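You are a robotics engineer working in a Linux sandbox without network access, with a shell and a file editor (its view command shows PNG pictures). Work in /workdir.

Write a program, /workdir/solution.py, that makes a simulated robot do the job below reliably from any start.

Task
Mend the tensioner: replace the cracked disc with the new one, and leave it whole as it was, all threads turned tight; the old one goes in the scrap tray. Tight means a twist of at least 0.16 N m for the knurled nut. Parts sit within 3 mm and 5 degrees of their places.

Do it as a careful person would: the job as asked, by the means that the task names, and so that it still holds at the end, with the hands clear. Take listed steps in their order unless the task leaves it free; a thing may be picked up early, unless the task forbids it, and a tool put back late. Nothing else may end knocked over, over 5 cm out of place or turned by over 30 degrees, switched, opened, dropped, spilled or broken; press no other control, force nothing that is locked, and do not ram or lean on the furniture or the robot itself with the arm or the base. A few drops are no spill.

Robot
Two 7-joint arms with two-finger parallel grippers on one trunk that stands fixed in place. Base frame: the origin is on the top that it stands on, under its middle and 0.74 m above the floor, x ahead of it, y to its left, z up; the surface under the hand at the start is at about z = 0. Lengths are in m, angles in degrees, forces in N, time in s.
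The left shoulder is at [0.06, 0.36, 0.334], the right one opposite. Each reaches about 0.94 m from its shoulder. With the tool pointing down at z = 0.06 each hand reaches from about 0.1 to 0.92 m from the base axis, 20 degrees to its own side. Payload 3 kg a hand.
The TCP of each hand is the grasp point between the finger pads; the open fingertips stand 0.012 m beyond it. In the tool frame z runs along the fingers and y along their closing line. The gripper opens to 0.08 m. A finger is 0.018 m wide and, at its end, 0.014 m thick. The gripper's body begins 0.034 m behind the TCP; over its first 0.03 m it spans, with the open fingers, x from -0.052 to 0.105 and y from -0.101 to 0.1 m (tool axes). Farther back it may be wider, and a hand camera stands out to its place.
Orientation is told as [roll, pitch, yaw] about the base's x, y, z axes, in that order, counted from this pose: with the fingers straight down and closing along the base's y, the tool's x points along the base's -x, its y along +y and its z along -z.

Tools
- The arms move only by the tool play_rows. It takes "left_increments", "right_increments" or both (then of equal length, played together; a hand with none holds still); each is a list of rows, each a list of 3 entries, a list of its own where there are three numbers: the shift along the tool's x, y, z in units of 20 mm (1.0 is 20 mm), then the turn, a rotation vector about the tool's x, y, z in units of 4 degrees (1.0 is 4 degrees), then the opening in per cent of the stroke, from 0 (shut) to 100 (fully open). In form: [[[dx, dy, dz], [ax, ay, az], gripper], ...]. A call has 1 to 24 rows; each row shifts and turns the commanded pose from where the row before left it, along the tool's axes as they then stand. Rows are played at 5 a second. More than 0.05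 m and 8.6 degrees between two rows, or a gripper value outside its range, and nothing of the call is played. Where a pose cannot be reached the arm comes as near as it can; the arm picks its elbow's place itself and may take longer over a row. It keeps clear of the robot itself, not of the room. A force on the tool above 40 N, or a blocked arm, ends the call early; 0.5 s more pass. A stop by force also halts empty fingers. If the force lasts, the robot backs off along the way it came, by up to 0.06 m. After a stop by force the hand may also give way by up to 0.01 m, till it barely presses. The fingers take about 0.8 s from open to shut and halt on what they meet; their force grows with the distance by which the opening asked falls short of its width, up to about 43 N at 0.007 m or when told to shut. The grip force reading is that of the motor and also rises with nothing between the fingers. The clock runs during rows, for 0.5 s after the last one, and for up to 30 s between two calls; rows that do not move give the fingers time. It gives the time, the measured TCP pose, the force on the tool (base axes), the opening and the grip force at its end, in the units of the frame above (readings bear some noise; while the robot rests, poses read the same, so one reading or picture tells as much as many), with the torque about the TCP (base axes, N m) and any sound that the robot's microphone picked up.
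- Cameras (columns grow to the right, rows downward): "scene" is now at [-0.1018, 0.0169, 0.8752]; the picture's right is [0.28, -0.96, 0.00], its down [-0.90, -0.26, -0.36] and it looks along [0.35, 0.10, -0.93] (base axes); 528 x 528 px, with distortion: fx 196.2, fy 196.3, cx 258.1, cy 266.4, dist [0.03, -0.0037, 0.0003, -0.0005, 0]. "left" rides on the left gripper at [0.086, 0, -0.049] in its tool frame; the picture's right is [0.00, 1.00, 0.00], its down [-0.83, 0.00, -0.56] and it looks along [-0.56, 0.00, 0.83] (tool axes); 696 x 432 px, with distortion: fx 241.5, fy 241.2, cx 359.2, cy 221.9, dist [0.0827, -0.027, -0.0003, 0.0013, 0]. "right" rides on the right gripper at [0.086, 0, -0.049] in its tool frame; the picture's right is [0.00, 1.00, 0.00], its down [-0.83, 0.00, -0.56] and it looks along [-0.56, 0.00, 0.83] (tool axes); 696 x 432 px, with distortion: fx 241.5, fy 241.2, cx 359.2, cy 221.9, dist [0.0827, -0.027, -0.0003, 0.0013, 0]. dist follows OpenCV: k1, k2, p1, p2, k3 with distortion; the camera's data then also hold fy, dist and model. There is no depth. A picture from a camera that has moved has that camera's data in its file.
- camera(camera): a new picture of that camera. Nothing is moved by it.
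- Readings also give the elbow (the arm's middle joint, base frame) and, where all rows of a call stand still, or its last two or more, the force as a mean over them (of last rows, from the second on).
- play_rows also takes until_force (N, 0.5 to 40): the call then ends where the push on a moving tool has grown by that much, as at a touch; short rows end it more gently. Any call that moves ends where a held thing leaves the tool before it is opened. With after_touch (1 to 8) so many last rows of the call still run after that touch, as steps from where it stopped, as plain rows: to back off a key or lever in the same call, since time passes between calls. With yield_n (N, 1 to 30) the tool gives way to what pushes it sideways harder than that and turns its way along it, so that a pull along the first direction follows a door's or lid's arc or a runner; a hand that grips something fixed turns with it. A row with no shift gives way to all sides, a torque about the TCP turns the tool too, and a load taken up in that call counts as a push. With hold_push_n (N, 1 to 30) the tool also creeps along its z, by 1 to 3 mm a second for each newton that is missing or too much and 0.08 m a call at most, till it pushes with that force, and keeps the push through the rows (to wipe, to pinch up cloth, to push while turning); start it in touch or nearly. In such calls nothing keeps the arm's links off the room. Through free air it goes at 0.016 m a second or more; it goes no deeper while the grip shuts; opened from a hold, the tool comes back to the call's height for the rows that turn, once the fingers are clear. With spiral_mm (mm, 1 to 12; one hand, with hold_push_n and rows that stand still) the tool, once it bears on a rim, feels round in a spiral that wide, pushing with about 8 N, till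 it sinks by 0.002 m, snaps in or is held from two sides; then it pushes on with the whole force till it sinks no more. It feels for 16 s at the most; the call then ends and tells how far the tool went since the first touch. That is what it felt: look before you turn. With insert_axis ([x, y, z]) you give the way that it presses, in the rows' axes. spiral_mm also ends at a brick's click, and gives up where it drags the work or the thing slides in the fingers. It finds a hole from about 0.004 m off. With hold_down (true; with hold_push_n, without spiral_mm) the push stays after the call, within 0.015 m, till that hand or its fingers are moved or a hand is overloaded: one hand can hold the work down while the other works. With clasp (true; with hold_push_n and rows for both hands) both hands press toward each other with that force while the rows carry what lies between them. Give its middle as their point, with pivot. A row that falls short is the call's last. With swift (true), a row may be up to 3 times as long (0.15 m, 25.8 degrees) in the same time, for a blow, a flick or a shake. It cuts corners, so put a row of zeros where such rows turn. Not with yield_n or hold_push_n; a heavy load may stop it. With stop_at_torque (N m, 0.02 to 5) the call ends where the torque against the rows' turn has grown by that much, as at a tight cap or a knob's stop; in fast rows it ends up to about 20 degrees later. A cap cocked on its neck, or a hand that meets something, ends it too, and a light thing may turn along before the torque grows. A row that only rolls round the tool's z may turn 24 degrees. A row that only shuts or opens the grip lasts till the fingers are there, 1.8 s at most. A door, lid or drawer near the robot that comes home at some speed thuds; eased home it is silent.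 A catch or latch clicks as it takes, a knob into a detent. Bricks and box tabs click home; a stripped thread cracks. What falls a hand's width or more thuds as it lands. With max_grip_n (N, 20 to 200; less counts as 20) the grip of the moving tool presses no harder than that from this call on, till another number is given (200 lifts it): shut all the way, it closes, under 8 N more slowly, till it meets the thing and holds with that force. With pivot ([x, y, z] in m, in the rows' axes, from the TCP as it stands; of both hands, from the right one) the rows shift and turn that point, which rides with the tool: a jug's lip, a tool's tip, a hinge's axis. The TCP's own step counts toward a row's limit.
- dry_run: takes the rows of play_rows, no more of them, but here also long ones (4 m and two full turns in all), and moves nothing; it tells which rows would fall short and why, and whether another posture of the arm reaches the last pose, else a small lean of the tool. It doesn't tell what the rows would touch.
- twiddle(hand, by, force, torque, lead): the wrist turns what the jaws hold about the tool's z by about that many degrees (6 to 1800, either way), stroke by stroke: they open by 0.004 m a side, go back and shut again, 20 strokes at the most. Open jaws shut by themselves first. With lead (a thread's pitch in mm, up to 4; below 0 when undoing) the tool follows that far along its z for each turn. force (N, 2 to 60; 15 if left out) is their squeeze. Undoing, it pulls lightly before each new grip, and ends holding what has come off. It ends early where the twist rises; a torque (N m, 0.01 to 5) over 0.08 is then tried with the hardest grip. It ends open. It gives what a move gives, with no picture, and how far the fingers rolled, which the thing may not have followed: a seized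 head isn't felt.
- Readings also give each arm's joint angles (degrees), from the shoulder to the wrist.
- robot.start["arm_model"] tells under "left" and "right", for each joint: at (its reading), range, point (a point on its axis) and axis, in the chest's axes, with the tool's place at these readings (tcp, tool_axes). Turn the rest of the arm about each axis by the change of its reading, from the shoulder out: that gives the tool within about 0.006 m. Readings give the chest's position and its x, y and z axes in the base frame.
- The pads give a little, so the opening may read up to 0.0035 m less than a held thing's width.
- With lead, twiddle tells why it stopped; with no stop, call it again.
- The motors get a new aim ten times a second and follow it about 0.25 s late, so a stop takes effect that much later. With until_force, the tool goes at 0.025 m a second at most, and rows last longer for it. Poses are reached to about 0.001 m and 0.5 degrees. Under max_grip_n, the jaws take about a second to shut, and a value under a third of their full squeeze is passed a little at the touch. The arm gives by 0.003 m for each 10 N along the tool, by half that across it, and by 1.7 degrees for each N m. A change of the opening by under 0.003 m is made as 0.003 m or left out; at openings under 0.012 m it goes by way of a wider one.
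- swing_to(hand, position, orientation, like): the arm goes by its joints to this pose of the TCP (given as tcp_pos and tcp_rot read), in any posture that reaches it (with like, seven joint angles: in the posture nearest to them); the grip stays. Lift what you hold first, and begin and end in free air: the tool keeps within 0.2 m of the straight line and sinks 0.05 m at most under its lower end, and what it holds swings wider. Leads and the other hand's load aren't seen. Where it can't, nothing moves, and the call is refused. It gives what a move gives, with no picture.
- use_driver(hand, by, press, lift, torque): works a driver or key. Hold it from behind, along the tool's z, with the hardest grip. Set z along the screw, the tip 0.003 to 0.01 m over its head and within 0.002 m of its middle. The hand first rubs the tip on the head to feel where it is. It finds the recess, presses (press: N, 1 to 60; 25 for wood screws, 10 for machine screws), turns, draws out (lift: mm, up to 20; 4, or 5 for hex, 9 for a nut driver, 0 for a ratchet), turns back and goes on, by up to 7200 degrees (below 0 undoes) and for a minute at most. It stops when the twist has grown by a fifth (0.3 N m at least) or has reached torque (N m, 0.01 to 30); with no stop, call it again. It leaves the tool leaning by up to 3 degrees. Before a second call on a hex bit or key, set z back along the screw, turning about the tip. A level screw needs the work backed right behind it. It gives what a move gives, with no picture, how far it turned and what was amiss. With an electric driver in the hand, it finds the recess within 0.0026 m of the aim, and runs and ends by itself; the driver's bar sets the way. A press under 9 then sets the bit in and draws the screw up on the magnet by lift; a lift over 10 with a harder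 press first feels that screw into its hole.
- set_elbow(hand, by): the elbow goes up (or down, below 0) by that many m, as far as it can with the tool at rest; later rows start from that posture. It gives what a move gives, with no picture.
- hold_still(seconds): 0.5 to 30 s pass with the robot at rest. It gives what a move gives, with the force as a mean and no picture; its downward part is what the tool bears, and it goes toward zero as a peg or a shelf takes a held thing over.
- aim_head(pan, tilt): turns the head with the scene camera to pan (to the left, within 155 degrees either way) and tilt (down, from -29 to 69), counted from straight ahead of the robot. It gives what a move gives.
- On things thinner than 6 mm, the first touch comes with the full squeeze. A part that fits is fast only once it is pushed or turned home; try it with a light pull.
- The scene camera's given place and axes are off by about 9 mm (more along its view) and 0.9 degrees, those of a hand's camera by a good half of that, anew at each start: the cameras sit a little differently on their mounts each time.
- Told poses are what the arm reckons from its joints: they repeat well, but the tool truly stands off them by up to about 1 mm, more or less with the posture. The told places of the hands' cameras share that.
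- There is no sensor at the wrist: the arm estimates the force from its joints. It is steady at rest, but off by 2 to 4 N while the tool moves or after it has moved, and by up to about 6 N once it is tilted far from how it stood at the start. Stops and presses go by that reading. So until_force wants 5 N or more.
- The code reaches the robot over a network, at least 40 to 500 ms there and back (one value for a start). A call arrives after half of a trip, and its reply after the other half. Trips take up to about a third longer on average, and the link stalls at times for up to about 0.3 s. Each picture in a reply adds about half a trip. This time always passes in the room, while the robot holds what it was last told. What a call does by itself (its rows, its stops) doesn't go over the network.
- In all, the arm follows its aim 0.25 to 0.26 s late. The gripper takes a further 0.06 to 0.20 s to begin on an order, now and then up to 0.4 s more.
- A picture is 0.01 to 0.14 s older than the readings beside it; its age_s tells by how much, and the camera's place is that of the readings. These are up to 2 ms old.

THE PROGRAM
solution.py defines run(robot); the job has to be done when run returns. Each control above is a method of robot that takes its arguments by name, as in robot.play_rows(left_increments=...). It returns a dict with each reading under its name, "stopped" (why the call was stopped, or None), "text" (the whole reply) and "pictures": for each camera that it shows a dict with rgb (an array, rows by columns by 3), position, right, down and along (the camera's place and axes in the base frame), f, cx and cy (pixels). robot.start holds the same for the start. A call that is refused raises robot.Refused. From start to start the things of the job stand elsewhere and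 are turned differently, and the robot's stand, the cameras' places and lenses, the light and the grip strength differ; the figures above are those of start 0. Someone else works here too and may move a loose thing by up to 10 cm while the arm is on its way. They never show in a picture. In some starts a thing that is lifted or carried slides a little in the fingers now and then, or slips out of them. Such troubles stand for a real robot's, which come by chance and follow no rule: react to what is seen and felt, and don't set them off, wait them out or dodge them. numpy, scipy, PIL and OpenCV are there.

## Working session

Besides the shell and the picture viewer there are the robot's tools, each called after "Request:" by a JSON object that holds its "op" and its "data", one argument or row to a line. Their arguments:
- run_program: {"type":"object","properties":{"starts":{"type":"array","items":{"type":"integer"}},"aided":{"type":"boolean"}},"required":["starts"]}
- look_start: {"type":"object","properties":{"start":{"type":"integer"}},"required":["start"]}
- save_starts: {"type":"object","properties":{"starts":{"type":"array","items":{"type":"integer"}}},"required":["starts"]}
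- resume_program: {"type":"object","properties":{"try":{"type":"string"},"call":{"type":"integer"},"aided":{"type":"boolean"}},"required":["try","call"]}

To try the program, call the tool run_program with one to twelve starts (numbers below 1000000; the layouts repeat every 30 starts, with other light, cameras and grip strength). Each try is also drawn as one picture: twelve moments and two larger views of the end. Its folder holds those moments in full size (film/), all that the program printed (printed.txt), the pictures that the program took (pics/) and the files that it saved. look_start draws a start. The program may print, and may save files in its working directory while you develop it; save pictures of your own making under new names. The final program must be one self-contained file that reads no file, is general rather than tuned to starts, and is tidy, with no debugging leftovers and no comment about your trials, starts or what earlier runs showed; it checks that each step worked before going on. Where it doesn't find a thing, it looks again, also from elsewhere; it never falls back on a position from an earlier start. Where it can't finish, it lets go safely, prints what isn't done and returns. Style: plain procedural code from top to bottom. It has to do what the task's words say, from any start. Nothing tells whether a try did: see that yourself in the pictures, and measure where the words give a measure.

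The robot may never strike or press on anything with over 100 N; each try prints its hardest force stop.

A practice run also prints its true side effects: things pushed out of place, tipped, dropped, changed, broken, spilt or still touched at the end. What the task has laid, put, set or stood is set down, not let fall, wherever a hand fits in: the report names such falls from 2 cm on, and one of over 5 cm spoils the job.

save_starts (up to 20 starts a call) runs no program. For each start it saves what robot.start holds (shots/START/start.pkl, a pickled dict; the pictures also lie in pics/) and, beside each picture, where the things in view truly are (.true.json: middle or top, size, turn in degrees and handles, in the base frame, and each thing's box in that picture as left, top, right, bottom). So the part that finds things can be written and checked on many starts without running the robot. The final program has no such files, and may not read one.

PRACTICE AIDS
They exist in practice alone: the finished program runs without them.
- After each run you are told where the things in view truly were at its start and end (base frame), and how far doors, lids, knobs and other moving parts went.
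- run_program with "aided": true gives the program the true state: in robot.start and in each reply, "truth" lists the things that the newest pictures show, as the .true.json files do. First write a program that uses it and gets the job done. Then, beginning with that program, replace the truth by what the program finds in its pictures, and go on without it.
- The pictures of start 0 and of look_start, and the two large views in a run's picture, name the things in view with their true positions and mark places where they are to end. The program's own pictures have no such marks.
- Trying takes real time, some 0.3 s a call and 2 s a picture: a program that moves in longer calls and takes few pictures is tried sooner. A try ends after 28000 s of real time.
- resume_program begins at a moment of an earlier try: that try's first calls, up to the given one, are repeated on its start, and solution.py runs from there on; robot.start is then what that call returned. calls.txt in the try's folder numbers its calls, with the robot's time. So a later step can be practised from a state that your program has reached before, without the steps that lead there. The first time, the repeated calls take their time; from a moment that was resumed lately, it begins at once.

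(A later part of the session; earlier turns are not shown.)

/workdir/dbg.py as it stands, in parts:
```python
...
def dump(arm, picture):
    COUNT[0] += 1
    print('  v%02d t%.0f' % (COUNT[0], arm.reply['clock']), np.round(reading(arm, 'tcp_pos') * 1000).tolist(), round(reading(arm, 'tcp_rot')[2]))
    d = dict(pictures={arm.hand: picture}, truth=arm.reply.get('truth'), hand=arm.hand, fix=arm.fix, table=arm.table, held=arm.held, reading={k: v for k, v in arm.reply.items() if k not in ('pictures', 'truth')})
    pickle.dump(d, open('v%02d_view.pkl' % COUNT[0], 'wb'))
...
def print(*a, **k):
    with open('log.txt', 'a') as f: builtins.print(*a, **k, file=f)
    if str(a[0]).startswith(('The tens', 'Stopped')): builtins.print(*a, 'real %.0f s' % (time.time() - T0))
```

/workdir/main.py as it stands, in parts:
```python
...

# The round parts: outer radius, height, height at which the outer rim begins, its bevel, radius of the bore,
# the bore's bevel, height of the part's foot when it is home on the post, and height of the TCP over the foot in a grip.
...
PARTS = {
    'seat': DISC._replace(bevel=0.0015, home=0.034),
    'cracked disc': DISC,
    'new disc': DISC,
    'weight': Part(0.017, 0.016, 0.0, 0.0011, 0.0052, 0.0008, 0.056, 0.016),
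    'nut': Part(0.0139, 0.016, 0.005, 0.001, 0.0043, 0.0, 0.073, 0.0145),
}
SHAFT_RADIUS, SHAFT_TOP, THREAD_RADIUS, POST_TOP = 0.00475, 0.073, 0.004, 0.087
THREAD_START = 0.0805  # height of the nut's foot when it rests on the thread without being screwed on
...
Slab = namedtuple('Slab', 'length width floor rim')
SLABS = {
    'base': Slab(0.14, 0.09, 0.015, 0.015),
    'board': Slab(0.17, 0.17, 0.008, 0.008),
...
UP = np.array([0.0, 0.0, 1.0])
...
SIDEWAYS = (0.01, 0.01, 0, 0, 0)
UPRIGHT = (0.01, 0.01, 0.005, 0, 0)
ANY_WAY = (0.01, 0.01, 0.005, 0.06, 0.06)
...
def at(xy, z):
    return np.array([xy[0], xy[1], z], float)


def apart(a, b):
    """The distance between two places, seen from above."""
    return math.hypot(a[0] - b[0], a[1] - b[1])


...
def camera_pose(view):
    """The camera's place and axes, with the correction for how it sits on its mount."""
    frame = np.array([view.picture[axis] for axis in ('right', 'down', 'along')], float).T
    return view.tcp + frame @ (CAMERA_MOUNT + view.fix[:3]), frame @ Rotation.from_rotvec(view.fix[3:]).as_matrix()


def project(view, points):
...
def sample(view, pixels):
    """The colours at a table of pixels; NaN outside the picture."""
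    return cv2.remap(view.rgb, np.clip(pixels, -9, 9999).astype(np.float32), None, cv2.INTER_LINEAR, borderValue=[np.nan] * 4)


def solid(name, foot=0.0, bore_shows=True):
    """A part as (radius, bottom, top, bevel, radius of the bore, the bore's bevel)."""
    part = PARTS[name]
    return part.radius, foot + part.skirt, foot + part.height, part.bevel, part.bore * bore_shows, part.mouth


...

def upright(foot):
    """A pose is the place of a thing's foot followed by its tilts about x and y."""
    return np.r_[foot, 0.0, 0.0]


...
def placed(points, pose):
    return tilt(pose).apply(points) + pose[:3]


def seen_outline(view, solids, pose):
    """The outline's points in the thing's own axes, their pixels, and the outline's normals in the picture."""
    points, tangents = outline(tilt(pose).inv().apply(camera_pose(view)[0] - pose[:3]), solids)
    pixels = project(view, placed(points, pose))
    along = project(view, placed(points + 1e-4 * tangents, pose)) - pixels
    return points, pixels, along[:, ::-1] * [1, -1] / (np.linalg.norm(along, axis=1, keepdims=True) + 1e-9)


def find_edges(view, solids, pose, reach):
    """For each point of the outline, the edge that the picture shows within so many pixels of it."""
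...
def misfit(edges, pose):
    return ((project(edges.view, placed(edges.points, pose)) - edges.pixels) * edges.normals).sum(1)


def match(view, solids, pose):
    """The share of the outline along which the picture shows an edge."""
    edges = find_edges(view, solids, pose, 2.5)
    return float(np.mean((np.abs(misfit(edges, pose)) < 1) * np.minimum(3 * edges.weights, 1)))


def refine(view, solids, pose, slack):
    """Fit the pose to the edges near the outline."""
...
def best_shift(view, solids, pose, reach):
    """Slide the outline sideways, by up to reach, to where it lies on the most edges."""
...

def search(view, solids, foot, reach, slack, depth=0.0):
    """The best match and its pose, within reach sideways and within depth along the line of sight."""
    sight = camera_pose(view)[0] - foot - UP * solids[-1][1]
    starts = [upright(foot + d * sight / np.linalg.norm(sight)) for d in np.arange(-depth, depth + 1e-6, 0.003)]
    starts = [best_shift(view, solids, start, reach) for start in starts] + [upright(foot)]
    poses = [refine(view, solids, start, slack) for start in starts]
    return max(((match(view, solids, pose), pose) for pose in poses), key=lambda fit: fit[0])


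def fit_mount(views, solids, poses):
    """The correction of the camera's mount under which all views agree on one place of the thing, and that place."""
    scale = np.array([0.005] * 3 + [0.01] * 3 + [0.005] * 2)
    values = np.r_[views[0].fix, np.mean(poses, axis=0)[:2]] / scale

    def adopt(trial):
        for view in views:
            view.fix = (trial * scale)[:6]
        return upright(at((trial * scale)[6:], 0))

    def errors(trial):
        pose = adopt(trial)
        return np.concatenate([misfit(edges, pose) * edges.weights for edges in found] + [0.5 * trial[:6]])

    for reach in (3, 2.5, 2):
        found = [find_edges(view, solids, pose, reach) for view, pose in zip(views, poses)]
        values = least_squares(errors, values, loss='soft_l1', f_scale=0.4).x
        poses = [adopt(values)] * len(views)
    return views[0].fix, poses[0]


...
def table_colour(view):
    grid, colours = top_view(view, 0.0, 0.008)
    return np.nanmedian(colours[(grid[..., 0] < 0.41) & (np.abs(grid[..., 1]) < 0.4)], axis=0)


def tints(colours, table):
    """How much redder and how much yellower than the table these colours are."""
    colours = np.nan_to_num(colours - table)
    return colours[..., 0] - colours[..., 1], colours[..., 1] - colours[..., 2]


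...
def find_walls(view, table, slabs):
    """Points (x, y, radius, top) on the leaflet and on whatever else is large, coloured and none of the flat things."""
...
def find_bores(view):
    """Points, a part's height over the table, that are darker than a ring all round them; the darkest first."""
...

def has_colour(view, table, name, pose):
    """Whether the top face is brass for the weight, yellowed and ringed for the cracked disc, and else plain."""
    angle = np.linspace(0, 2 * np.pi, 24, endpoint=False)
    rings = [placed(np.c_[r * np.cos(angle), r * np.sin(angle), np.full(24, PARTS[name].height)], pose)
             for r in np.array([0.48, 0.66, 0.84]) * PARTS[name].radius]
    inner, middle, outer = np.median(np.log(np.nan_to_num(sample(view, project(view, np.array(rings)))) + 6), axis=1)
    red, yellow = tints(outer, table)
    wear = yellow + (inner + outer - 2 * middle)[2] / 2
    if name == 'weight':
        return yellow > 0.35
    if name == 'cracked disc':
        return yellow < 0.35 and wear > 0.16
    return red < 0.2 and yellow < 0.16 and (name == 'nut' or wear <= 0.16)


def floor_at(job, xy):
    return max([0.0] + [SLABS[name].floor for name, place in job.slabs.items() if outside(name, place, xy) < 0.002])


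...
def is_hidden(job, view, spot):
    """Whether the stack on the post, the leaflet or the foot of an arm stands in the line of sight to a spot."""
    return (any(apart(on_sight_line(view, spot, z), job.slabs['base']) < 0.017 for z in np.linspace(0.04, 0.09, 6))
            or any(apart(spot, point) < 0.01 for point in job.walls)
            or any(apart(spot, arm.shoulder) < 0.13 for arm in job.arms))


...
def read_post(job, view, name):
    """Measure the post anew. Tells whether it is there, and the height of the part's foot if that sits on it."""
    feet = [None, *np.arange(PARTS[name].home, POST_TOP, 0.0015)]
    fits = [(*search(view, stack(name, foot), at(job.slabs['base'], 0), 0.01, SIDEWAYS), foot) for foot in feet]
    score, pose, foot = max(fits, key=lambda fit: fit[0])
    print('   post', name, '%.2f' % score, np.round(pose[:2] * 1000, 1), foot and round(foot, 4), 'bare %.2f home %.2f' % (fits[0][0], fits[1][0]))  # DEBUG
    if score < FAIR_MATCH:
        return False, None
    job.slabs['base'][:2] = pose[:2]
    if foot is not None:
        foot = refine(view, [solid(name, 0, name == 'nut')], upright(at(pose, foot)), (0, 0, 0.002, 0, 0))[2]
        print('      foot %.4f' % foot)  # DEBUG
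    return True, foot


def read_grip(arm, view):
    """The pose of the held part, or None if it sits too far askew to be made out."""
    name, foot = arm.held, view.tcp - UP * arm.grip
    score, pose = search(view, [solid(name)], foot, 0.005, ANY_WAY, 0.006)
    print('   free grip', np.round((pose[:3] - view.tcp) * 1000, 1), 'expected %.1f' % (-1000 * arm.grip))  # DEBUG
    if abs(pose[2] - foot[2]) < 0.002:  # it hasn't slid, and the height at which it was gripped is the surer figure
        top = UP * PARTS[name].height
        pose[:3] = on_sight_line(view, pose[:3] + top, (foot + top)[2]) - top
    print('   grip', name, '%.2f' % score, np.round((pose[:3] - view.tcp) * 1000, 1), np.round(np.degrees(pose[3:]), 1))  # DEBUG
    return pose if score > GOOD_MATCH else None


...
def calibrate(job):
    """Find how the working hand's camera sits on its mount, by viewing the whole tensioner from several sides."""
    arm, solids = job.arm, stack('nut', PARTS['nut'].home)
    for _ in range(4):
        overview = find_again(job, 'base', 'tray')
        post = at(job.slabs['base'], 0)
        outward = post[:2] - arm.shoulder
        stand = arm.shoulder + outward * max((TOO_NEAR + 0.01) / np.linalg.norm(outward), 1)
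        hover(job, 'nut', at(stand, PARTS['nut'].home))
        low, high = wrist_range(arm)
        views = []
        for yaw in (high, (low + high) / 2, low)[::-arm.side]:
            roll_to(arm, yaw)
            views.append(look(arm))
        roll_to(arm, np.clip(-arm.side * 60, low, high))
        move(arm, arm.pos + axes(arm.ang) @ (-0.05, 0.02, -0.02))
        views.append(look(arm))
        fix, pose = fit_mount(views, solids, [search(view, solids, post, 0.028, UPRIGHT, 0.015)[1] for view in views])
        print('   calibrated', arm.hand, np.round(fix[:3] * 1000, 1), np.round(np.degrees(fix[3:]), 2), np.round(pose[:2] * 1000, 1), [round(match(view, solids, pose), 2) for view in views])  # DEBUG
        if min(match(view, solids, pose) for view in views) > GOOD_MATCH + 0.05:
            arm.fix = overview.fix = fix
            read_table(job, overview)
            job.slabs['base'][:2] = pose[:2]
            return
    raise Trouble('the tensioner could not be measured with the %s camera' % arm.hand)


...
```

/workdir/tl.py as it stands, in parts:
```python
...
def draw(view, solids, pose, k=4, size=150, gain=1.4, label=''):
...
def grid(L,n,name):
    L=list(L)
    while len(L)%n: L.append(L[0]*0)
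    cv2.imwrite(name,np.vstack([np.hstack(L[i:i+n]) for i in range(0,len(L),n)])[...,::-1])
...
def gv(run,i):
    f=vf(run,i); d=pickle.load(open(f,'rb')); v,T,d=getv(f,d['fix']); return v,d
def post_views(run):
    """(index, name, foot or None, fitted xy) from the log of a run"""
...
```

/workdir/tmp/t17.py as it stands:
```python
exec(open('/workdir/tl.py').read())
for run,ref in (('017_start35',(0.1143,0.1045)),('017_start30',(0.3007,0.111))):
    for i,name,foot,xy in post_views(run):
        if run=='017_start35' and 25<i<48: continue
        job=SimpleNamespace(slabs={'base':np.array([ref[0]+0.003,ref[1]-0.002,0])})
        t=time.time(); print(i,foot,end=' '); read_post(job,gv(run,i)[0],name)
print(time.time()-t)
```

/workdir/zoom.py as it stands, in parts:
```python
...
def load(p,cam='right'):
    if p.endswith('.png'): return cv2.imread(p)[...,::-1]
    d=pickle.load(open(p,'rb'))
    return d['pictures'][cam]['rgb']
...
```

View /workdir/tmp/o.png

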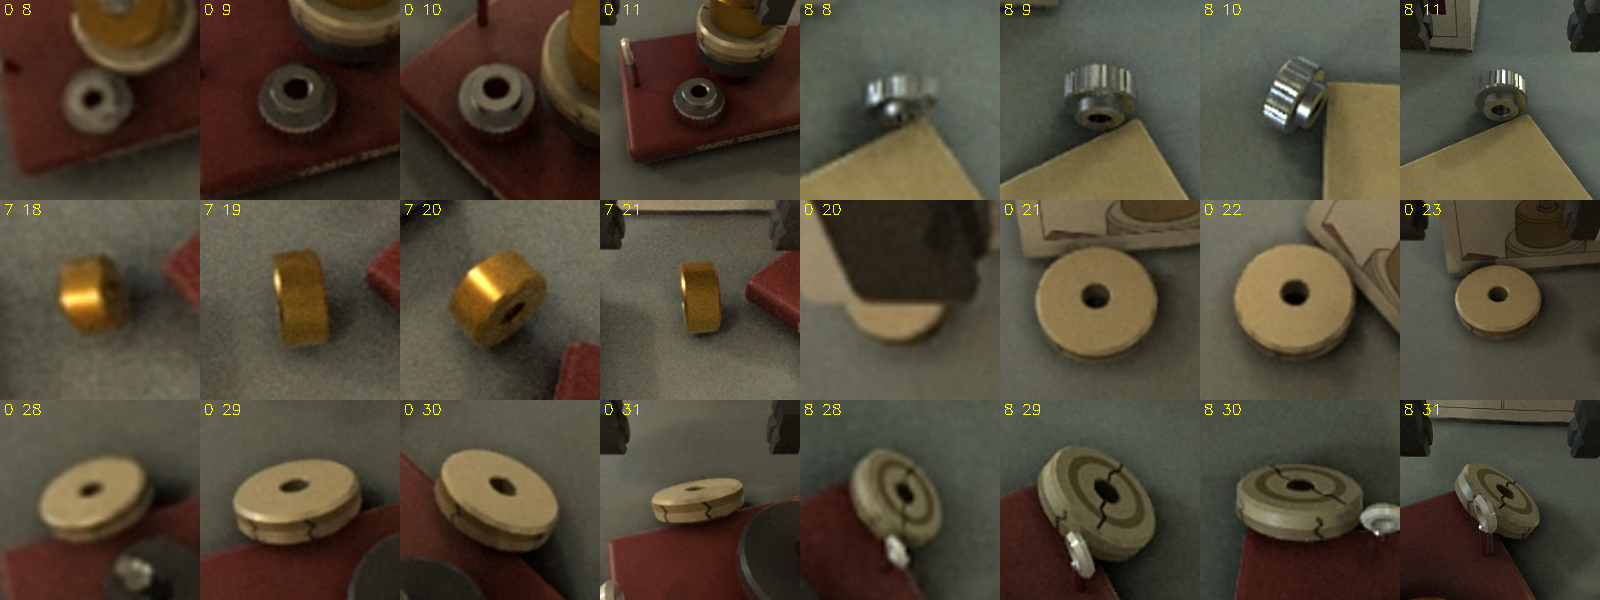

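```bash
cd /workdir && cat >> tl.py <<'E'
def find_views(run):
    """(index, name, score, foot) of the finds and near looks in a run's log"""
    out=[]; i=None
    for l in open(f'/workdir/runs/{run}/'+('printed.txt' if run<'018' else 'log.txt')):
        m=re.match(r'  v(\d+) ',l)
        if m: i=int(m.group(1))
        m=re.match(r'   (?:find|near) ([a-z ]+) \S+ (\d\.\d+) \[ *(\S+) +(\S+) +(\S+?) *\]',l)
        if m: out.append((i,m.group(1),float(m.group(2)),np.array([float(m.group(k)) for k in (3,4,5)])/1000))
    return out
NAME = {'nut':'knurled nut', 'weight':'brass weight', 'cracked disc':'cracked disc', 'new disc':'disc'}
E
cat > tmp/t22.py <<'E'
exec(open('/workdir/tl.py').read())
import collections
def col(v,table,name,foot):
    a=np.linspace(0,2*np.pi,24,endpoint=False)
    rings=[np.c_[r*np.cos(a),r*np.sin(a),np.full(24,PARTS[name].height)]+foot for r in np.array([0.48,0.66,0.84])*PARTS[name].radius]
    c=np.log(np.nan_to_num(sample(v,project(v,np.array(rings))))+6)
    m=np.median(c.reshape(-1,3),0); t=table_colour(v)
    return [round(float(x),2) for x in (*tints(m,table),(m-table).mean(),tints(m,t)[1])]
for run in sorted(p.split('/')[-1] for p in glob.glob('runs/01[78]*')):
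    R=collections.defaultdict(list)
    for i,name,sc,foot in find_views(run):
        if sc<0.72: continue
        v,d=gv(run,i); R[name].append(col(v,d['table'],name,foot))
    print(run[4:],' | '.join('%s r%.2f..%.2f y%.2f..%.2f b%.1f'%(n[:3],*[f(np.array(R[n])[:,k]) for k in (0,1) for f in (min,max)],np.median(np.array(R[n])[:,2])) for n in ('new disc','cracked disc','nut','weight') if R[n]))
for s,i in ((0,21),(0,22),(0,23),(0,24),(0,25),(6,28),(6,29),(6,30)):
    v,d=gv(f'019_start{s}',i); c=np.array({t['name']:t for t in d['truth']}['cracked disc']['centre'])
    print(s,i,col(v,d['table'],'cracked disc',at(c,0)))
E
python3 tmp/t22.py
```

```text
start30 new r0.06..0.08 y0.04..0.06 b0.5 | cra r0.12..0.12 y0.17..0.19 b0.3 | nut r0.06..0.09 y0.01..0.03 b-0.2 | wei r0.34..0.35 y0.83..0.94 b-0.5
start35 new r0.05..0.07 y0.01..0.04 b0.4 | cra r0.12..0.12 y0.14..0.15 b0.1 | nut r0.07..0.08 y-0.03..-0.01 b-0.2 | wei r0.32..0.33 y0.81..0.85 b-0.6
start31 new r0.04..0.05 y0.03..0.04 b0.5 | cra r0.15..0.15 y0.19..0.19 b0.1 | nut r0.02..0.08 y-0.01..0.01 b-0.2 | wei r0.33..0.33 y0.84..0.94 b-0.6
start32 new r0.07..0.07 y0.05..0.06 b0.4 | cra r0.12..0.12 y0.18..0.18 b0.2 | nut r0.06..0.07 y-0.02..0.03 b-0.3 | wei r0.33..0.35 y0.85..0.94 b-0.7
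start33 new r0.07..0.08 y0.06..0.07 b0.6 | cra r0.13..0.14 y0.18..0.19 b0.3 | nut r0.07..0.08 y-0.02..0.03 b-0.2 | wei r0.32..0.36 y0.91..0.99 b-0.5
start34 new r0.03..0.06 y-0.02..0.05 b0.4 | cra r0.13..0.13 y0.19..0.23 b0.1 | nut r0.03..0.06 y-0.07..-0.03 b-0.1 | wei r0.35..0.37 y0.92..0.98 b-0.8
start36 new r0.05..0.05 y0.03..0.04 b0.4 | cra r0.10..0.11 y0.13..0.14 b0.1 | nut r0.06..0.08 y0.00..0.01 b-0.3 | wei r0.31..0.35 y0.77..0.89 b-0.7
start37 new r0.07..0.08 y0.05..0.06 b0.5 | cra r0.12..0.13 y0.16..0.17 b0.2 | nut r0.08..0.08 y0.01..0.01 b-0.2 | wei r0.33..0.37 y0.75..0.89 b-0.6
start39 new r0.06..0.07 y0.06..0.07 b0.6 | cra r0.11..0.11 y0.15..0.16 b0.1 | nut r0.04..0.05 y-0.01..0.02 b-0.2 | wei r0.33..0.36 y0.85..0.92 b-0.6
start65 new r0.06..0.09 y0.01..0.04 b0.4 | cra r0.14..0.14 y0.14..0.15 b0.1 | nut r0.08..0.09 y-0.04..-0.01 b-0.2 | wei r0.33..0.35 y0.81..0.89 b-0.5
0 21 [0.14, 0.21, 0.2, 0.22]
0 22 [0.13, 0.18, 0.35, 0.2]
0 23 [0.14, 0.21, 0.07, 0.22]
0 24 [0.13, 0.17, 0.34, 0.17]
0 25 [0.13, 0.2, 0.26, 0.14]
6 28 [0.13, 0.16, 0.2, 0.16]
6 29 [-0.01, -0.21, -1.09, -0.2]
6 30 [0.12, 0.16, 0.23, 0.2]
```

```bash
cd /workdir && cp main.py old/main_v2.py && python3 - <<'E'
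s=open('main.py').read()
def rep(a,b):
    global s
    assert s.count(a)==1,(s.count(a),a)
    s=s.replace(a,b)
def cut(a,b,new):
    global s
    i=s.index(a); j=s.index(b,i)
    s=s[:i]+new+s[j:]
cut('# The round parts: outer radius','SHAFT_RADIUS, SHAFT_TOP','''# A round solid on the z axis, and the round parts that are made of such: their outer radius and height, the height
# of the foot when it is home on the post, that of the TCP over the foot in a grip, and the range of their colour's warmth.
Solid = namedtuple('Solid', 'radius bottom top bevel bore mouth')
Part = namedtuple('Part', 'radius height home grip warmth solids')
DISC = [Solid(0.023, 0, 0.011, 0.0012, 0.0052, 0.0006)]
PARTS = {
    'seat': Part(0.023, 0.011, 0.034, 0.0145, None, [DISC[0]._replace(bevel=0.0015)]),
    'cracked disc': Part(0.023, 0.011, 0.045, 0.0145, (0.17, 0.5), DISC),
    'new disc': Part(0.023, 0.011, 0.045, 0.0145, (-0.2, 0.22), DISC),
    'weight': Part(0.017, 0.016, 0.056, 0.016, (0.7, 3), [Solid(0.017, 0, 0.016, 0.0011, 0.0052, 0.0008)]),
    'nut': Part(0.0139, 0.016, 0.073, 0.0145, (-0.2, 0.22),
                [Solid(0.0092, 0, 0.005, 0.0005, 0.0043, 0), Solid(0.0139, 0.005, 0.016, 0.001, 0.0043, 0)]),
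}
''')
cut('def solid(name, foot=0.0','def upright(foot)','''def shape(name, upturned=False):
    """The solids of a part that stands on the plane z = 0."""
    height, solids = PARTS[name].height, PARTS[name].solids
    return [one._replace(bottom=height - one.top, top=height - one.bottom) for one in solids[::-1]] if upturned else solids


def stack(name, foot):
    """The solids of the post with what belongs under this part, and the part at that height unless it is None."""
    feet = [(lower, PARTS[lower].home) for lower in ('seat', 'new disc', 'weight') if PARTS[lower].home < PARTS[name].home]
    feet += [] if foot is None else [(name, foot)]
    solids = [one._replace(bottom=z + one.bottom, top=z + one.top) for part, z in feet for one in shape(part)]
    solids = [one._replace(bore=0) for one in solids[:-1]] + solids[-1:]
    for radius, top in ((SHAFT_RADIUS, SHAFT_TOP), (THREAD_RADIUS, POST_TOP)):
        if top > solids[-1].top + 0.003:
            solids.append(Solid(radius, solids[-1].top, top, 0, 0, 0))
    return solids


def round_about(radius):
    """Unit vectors all round the z axis, enough of them for a circle of this radius."""
    angle = np.linspace(0, 2 * np.pi, int(np.clip(2400 * radius, 20, 48)), endpoint=False)
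    return np.c_[np.cos(angle), np.sin(angle), 0 * angle]


def own_outline(eye, radius, bottom, top, bevel, bore, mouth):
    """Points and tangents of the edges that the eye sees of one solid; of a pin without a bevel, its flanks only."""
    edges = [(np.zeros((0, 3)), np.zeros((0, 3)))]
    out = round_about(radius)
    corners = [(radius - bevel, top), (radius, top - bevel), (radius, bottom + bevel), (radius - bevel, bottom)]
    faces = [(0, 1), (1, 1), (1, 0), (1, -1), (0, -1)]
    for (r, z), above, below in zip(corners if bevel else [], faces, faces[1:]):
        sight = np.c_[out @ eye - r, np.full(len(out), eye[2] - z)]
        rim = out[(sight @ above) * (sight @ below) < 0]
        edges.append((r * rim + z * UP, np.cross(UP, rim)))
    if bore and not bottom < eye[2] < top:
        out = round_about(bore)
        face, inward = (top, -1) if eye[2] > top else (bottom, 1)
        near = (out @ eye - bore > abs(eye[2] - face))[:, None]
        edges.append((np.where(near, (bore + mouth) * out + face * UP, bore * out + (face + inward * mouth) * UP),
                      np.cross(UP, out)))
    distance = math.hypot(eye[0], eye[1])
    heights = np.arange(bottom + bevel + 0.0015, top - bevel - 0.0005, 0.003)[:, None]
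    for side in (-1, 1) if distance > 2 * radius else ():
        angle = math.atan2(eye[1], eye[0]) + side * math.acos(radius / distance)
        edges.append((radius * np.array([math.cos(angle), math.sin(angle), 0]) + heights * UP, 0 * heights + UP))
    return [np.vstack(column) for column in zip(*edges)]


def outline(eye, solids):
    """The same for several solids on one axis, less what they hide of each other."""
    outlines = []
    for one in solids:
        points, tangents = own_outline(eye, *one)
        rays = (eye - points) / np.linalg.norm(eye - points, axis=1, keepdims=True)
        probes = points[:, None] + rays[:, None] * np.arange(0.0015, 0.06, 0.002)[:, None]
        off_axis, z = np.hypot(probes[..., 0], probes[..., 1]), probes[..., 2]
        seen = np.ones(len(points), bool)
        for other in set(solids) - {one}:
            seen &= ~((off_axis < other.radius + 0.0005) & (other.bottom < z) & (z < other.top)).any(1)
        outlines.append((points[seen], tangents[seen]))
    return [np.vstack(column) for column in zip(*outlines)]


''')
cut('def search(view, solids','def fit_mount','''def search(view, solids, pose, reach, slack, depth=0.0):
    """The best match and its pose, within reach of the given one sideways and within depth along the line of sight."""
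    sight = camera_pose(view)[0] - placed(UP * solids[-1].top, pose)
    starts = [pose + upright(d * sight / np.linalg.norm(sight)) for d in np.arange(-depth, depth + 1e-6, 0.003)]
    starts = [best_shift(view, solids, start, reach) for start in starts] + [pose]
    poses = [refine(view, solids, start, slack) for start in starts]
    return max(((match(view, solids, pose), pose) for pose in poses), key=lambda fit: fit[0])


''')
cut('def has_colour(','def floor_at','''def has_colour(view, table, name, pose):
    """Whether the thing at this pose is as much warmer in colour than the table as that part is."""
    part = PARTS[name]
    inside = [share * part.radius * round_about(part.radius) + UP * part.height / 2 for share in (0.5, 0.65, 0.8)]
    colours = np.nan_to_num(sample(view, project(view, placed(np.vstack(inside), pose))[None]))[0]
    return part.warmth[0] < np.median(sum(tints(np.log(colours + 6), table))) < part.warmth[1]


''')
rep("search(view, stack(name, foot), at(job.slabs['base'], 0), 0.01, SIDEWAYS)","search(view, stack(name, foot), upright(at(job.slabs['base'], 0)), 0.01, SIDEWAYS)")
rep("refine(view, [solid(name, 0, name == 'nut')], upright","refine(view, shape(name)[-1:], upright")
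rep("search(view, [solid(name)], foot, 0.005, ANY_WAY, 0.006)","search(view, shape(name), upright(foot), 0.005, ANY_WAY, 0.006)")
rep("search(view, solids, post, 0.028, UPRIGHT, 0.015)","search(view, solids, upright(post), 0.028, UPRIGHT, 0.015)")
rep("'base': Slab(0.14, 0.09, 0.015, 0.015)","'base': Slab(0.14, 0.09, 0.018, 0.017)")
open('main.py','w').write(s)
E
python3 tmp/t17.py | awk '/^      foot/{printf " %s",$2; next}{printf "\n%s",$0}' | cut -c1-100 | sed -n '1,14p;18,22p;24,30p;34,40p'; cat > tmp/t23.py <<'E'
exec(open('/workdir/tl.py').read())
L=[]
for run,i,p in (('018_start31',16,(0.0853,-0.0409,0)),('018_start31',40,(0.17,-0.0145,0)),('018_start31',46,(0.192,-0.06,0)),('019_start0',11,(0.269,0.131,0.018))):
    v,d=gv(run,i)
    for r in (0.0085,0.009,0.0095):
        for bore,mouth in ((0.0043,0),(0.004,0.0008)):
            sol=shape('nut',True); sol=[sol[0],sol[1]._replace(radius=r,bore=bore,mouth=mouth)]
            sc,pose=search(v,sol,upright(p),0.004,SIDEWAYS); e=find_edges(v,sol,pose,2.5)
            print('%.2f/%.2f'%(sc,np.average(np.abs(misfit(e,pose)),weights=e.weights)),end='  ')
    print()
    L.append(draw(v,shape('nut',True),search(v,shape('nut',True),upright(p),0.004,SIDEWAYS)[1],k=4,size=90))
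grid(L,4,'tmp/o.png')
E
python3 tmp/t23.py
```

```text
11 0.073    post nut 0.85 [114.6 104.6] 0.073 bare 0.69 home 0.85 0.0730
12 None    post nut 0.79 [114.7 104.8] None bare 0.79 home 0.57
14 0.056    post weight 0.86 [114.2 104.6] 0.056 bare 0.56 home 0.86 0.0557
15 None    post weight 0.85 [114.3 104.7] None bare 0.85 home 0.67
17 0.045    post cracked disc 0.87 [114.2 104.8] 0.045 bare 0.59 home 0.87 0.0447
18 None    post cracked disc 0.82 [114.1 104.4] None bare 0.82 home 0.51
24 None    post new disc 0.75 [113.6 104.1] None bare 0.75 home 0.46
25 None    post new disc 0.70 [113.6 104. ] None bare 0.70 home 0.43
48 None    post new disc 0.78 [113.8 104. ] None bare 0.78 home 0.49
49 0.045    post new disc 0.85 [114.1 103.9] 0.045 bare 0.56 home 0.85 0.0448
52 None    post weight 0.87 [113.8 104.1] None bare 0.87 home 0.37
53 None    post weight 0.84 [113.8 104.1] None bare 0.84 home 0.55
54 None    post weight 0.84 [113.7 104. ] None bare 0.84 home 0.43
60 None    post nut 0.83 [114.4 104.3] None bare 0.83 home 0.56
61 0.0805    post nut 0.83 [114.1 104.3] 0.0805 bare 0.73 home 0.64 0.0804
62 0.0805    post nut 0.85 [114.  104.3] 0.0805 bare 0.74 home 0.66 0.0804
63 0.0745    post nut 0.80 [113.8 104.6] 0.0745 bare 0.65 home 0.78 0.0741
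64 0.073    post nut 0.85 [114.2 104.2] 0.073 bare 0.71 home 0.85 0.0730
12 None    post nut 0.81 [301.2 111.1] None bare 0.81 home 0.57
14 0.056    post weight 0.89 [301.1 111.2] 0.056 bare 0.61 home 0.89 0.0558
15 None    post weight 0.89 [301.2 110.6] None bare 0.89 home 0.76
17 0.045    post cracked disc 0.87 [301.1 110.6] 0.045 bare 0.57 home 0.87 0.0449
18 None    post cracked disc 0.77 [300.8 111.2] None bare 0.77 home 0.51
24 None    post new disc 0.79 [300.7 111. ] None bare 0.79 home 0.48
25 0.045    post new disc 0.77 [300.3 111.3] 0.045 bare 0.44 home 0.77 0.0448
35 0.0805    post nut 0.83 [300.7 111. ] 0.0805 bare 0.66 home 0.62 0.0806
36 0.0805    post nut 0.82 [300.6 111. ] 0.0805 bare 0.68 home 0.63 0.0806
37 0.0745    post nut 0.82 [300.4 111.1] 0.0745 bare 0.69 home 0.81 0.0742
38 0.073    post nut 0.86 [300.4 111.1] 0.073 bare 0.70 home 0.86 0.0729
0.5132246017456055
0.66/0.63  0.65/0.63  0.79/0.54  0.78/0.48  0.74/0.67  0.77/0.57  
0.65/0.57  0.54/0.77  0.68/0.60  0.62/0.68  0.56/0.77  0.56/0.72  
0.66/0.67  0.67/0.71  0.77/0.60  0.79/0.54  0.67/0.66  0.74/0.66  
0.66/0.75  0.65/0.68  0.76/0.58  0.76/0.47  0.70/0.69  0.75/0.57  
```

View /workdir/tmp/o.png

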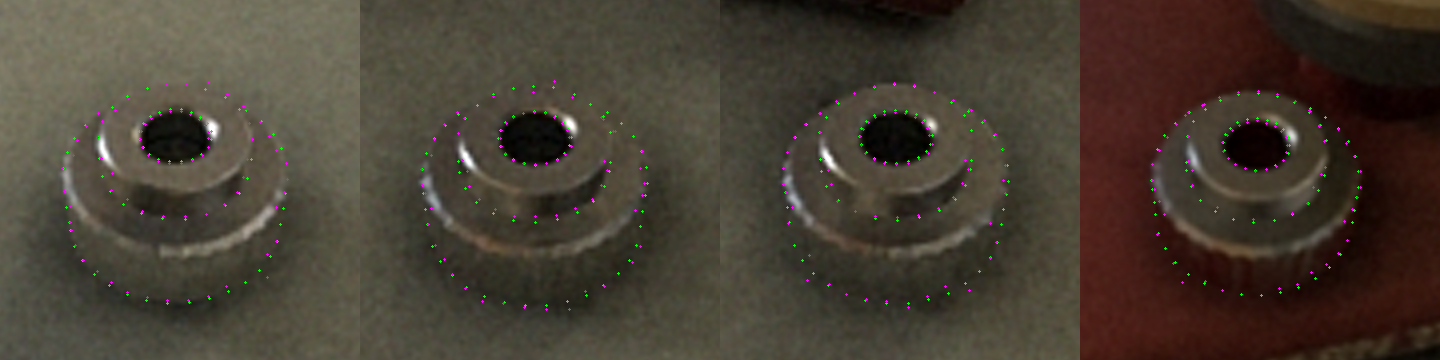

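```bash
cd /workdir && sed -i 's/Solid(0.0092, 0, 0.005, 0.0005, 0.0043, 0)/Solid(0.009, 0, 0.005, 0.0006, 0.004, 0.0008)/' main.py && cat > tmp/t24.py <<'E'
exec(open('/workdir/tl.py').read())
# dataset: (tag, view, foot, label)
D=[]
for run in sorted(p.split('/')[-1] for p in glob.glob('runs/01[78]*')):
    F=[f for f in find_views(run) if f[1]=='nut']
    if run.endswith('31'):
        P=[(i,f) for i,n,s,f in F if i in (14,15,16,17,38,39,40,41,42,44,45,46)]+[(35,np.array([0.17,-0.0143,0]))]; lab='down'
    else:
        P=[(i,f) for i,n,s,f in F]; lab='up'
        first,last=F[0][0],F[-1][0]
        for i in range(first,last):
            v,d=gv(run,i)
            if v.tcp[2]>0.3 and i not in [p[0] for p in P]: P.append((i,F[0][3]))
    for i,f in P:
        v,d=gv(run,i); D.append((run[-2:]+':%d'%i,run,i,f,lab))
        if v.tcp[2]>0.1:
            job=SimpleNamespace(slabs={'base':post_views(run)[0][3]},walls=find_walls(v,d['table'],{}) if 0 else np.zeros((0,4)),arms=[SimpleNamespace(shoulder=np.array([0.06,0.36*k])) for k in (1,-1)])
            sp=[p for p in find_bores(v) if not is_hidden(job,v,p) and apart(p,f)>0.02 and p[0]<0.42 and abs(p[1])<0.42][:8]
            for p in sp: D.append((run[-2:]+':%d'%i,run,i,at(p,0),'no'))
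for s,i0,c in ((0,8,(0.269,0.131,0.018)),):
    for k in range(4): D.append((f'd{s}:{i0+k}',f'019_start{s}',i0+k,np.array(c),'down'))
pickle.dump(D,open('tmp/nutset.pkl','wb')); print(len(D),[sum(d[4]==l for d in D) for l in ('up','down','no')])
E
python3 tmp/t24.py; cat > tmp/t25.py <<'E'
exec(open('/workdir/tl.py').read())
D=pickle.load(open('tmp/nutset.pkl','rb'))
old_own=own_outline
def own_c(eye,radius,bottom,top,bevel,bore,mouth):
    p,t=old_own(eye,radius,bottom,top,bevel,bore,mouth)
    out=round_about(radius); out=out[out@eye>radius+0.3*(eye[2]-top)]
    return np.vstack([p,out*(radius-bevel*0.5)+UP*(top-bevel*0.5)]),np.vstack([t,np.cross(UP,out)])
def contrast(view,solids,pose):
    _,px,n=seen_outline(view,solids,pose)
    o=np.array([-0.7,0,0.7])[:,None,None]
    g=lambda d:np.nan_to_num(np.linalg.norm(np.log(sample(view,px+o*n+d)+6)-np.log(sample(view,px+o*n-d)+6),axis=2)).max(0)
    across=g(n); along=g(n[:,::-1]*[1,-1])
    return float(np.mean((across-along)/(across+along+0.1)))
R=[]; cache={}
for tag,run,i,f,lab in D:
    if (run,i) not in cache: cache={(run,i):gv(run,i)}
    v,d=cache[run,i]; r=[]
    for own_outline in (old_own,own_c):
        for up in (False,True):
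            sc,pose=search(v,shape('nut',up),upright(f),0.003,SIDEWAYS); r+=[sc,contrast(v,shape('nut',up),pose)]
    R.append((tag,lab,v.tcp[2],has_colour(v,d['table'],'nut',pose),r))
pickle.dump(R,open('tmp/nutres.pkl','wb'))
for zlo,zhi in ((0,0.1),(0.1,0.2),(0.2,1)):
  for lab in ('up','down','no'):
    A=np.array([r[4] for r in R if r[1]==lab and zlo<r[2]<zhi and (r[3] or lab!='no')])
    if not len(A): continue
    s=''
    for nm,a,b in (('match',0,2),('contr',1,3),('match+c',4,6),('contr+c',5,7)):
        best=np.maximum(A[:,a],A[:,b]); df=A[:,a]-A[:,b]
        s+=' | %s %.2f..%.2f'%(nm,*((np.percentile(best,90),best.max()) if lab=='no' else (best.min(),np.median(best))))+(' d %.2f'%(df.min() if lab=='up' else df.max()) if lab!='no' else '       ')
    print(zhi,lab.ljust(4),str(len(A)).ljust(3),s)
print([r[0] for r in R if r[1]!='no' and not r[3]])
E
python3 tmp/t25.py
```

```text
285 [41, 17, 227]
0.1 up   19   | match 0.37..0.76 d 0.12 | contr 0.08..0.48 d 0.05 | match+c 0.32..0.69 d 0.10 | contr+c 0.07..0.48 d 0.03
0.1 down 6    | match 0.63..0.72 d -0.04 | contr 0.32..0.36 d 0.02 | match+c 0.67..0.70 d -0.10 | contr+c 0.35..0.37 d 0.00
0.2 up   11   | match 0.66..0.82 d 0.14 | contr 0.44..0.49 d 0.14 | match+c 0.70..0.82 d 0.21 | contr+c 0.44..0.49 d 0.15
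0.2 down 7    | match 0.61..0.74 d -0.04 | contr 0.38..0.42 d 0.06 | match+c 0.58..0.78 d -0.09 | contr+c 0.38..0.42 d 0.03
0.2 no   49   | match 0.55..0.66        | contr 0.28..0.53        | match+c 0.51..0.66        | contr+c 0.34..0.50       
1 up   11   | match 0.32..0.78 d 0.02 | contr 0.04..0.57 d -0.02 | match+c 0.32..0.78 d 0.02 | contr+c 0.04..0.57 d -0.02
1 down 4    | match 0.72..0.79 d 0.02 | contr 0.35..0.38 d 0.06 | match+c 0.71..0.78 d 0.01 | contr+c 0.34..0.38 d 0.04
1 no   45   | match 0.61..0.77        | contr 0.27..0.51        | match+c 0.60..0.69        | contr+c 0.19..0.51       
[]
```

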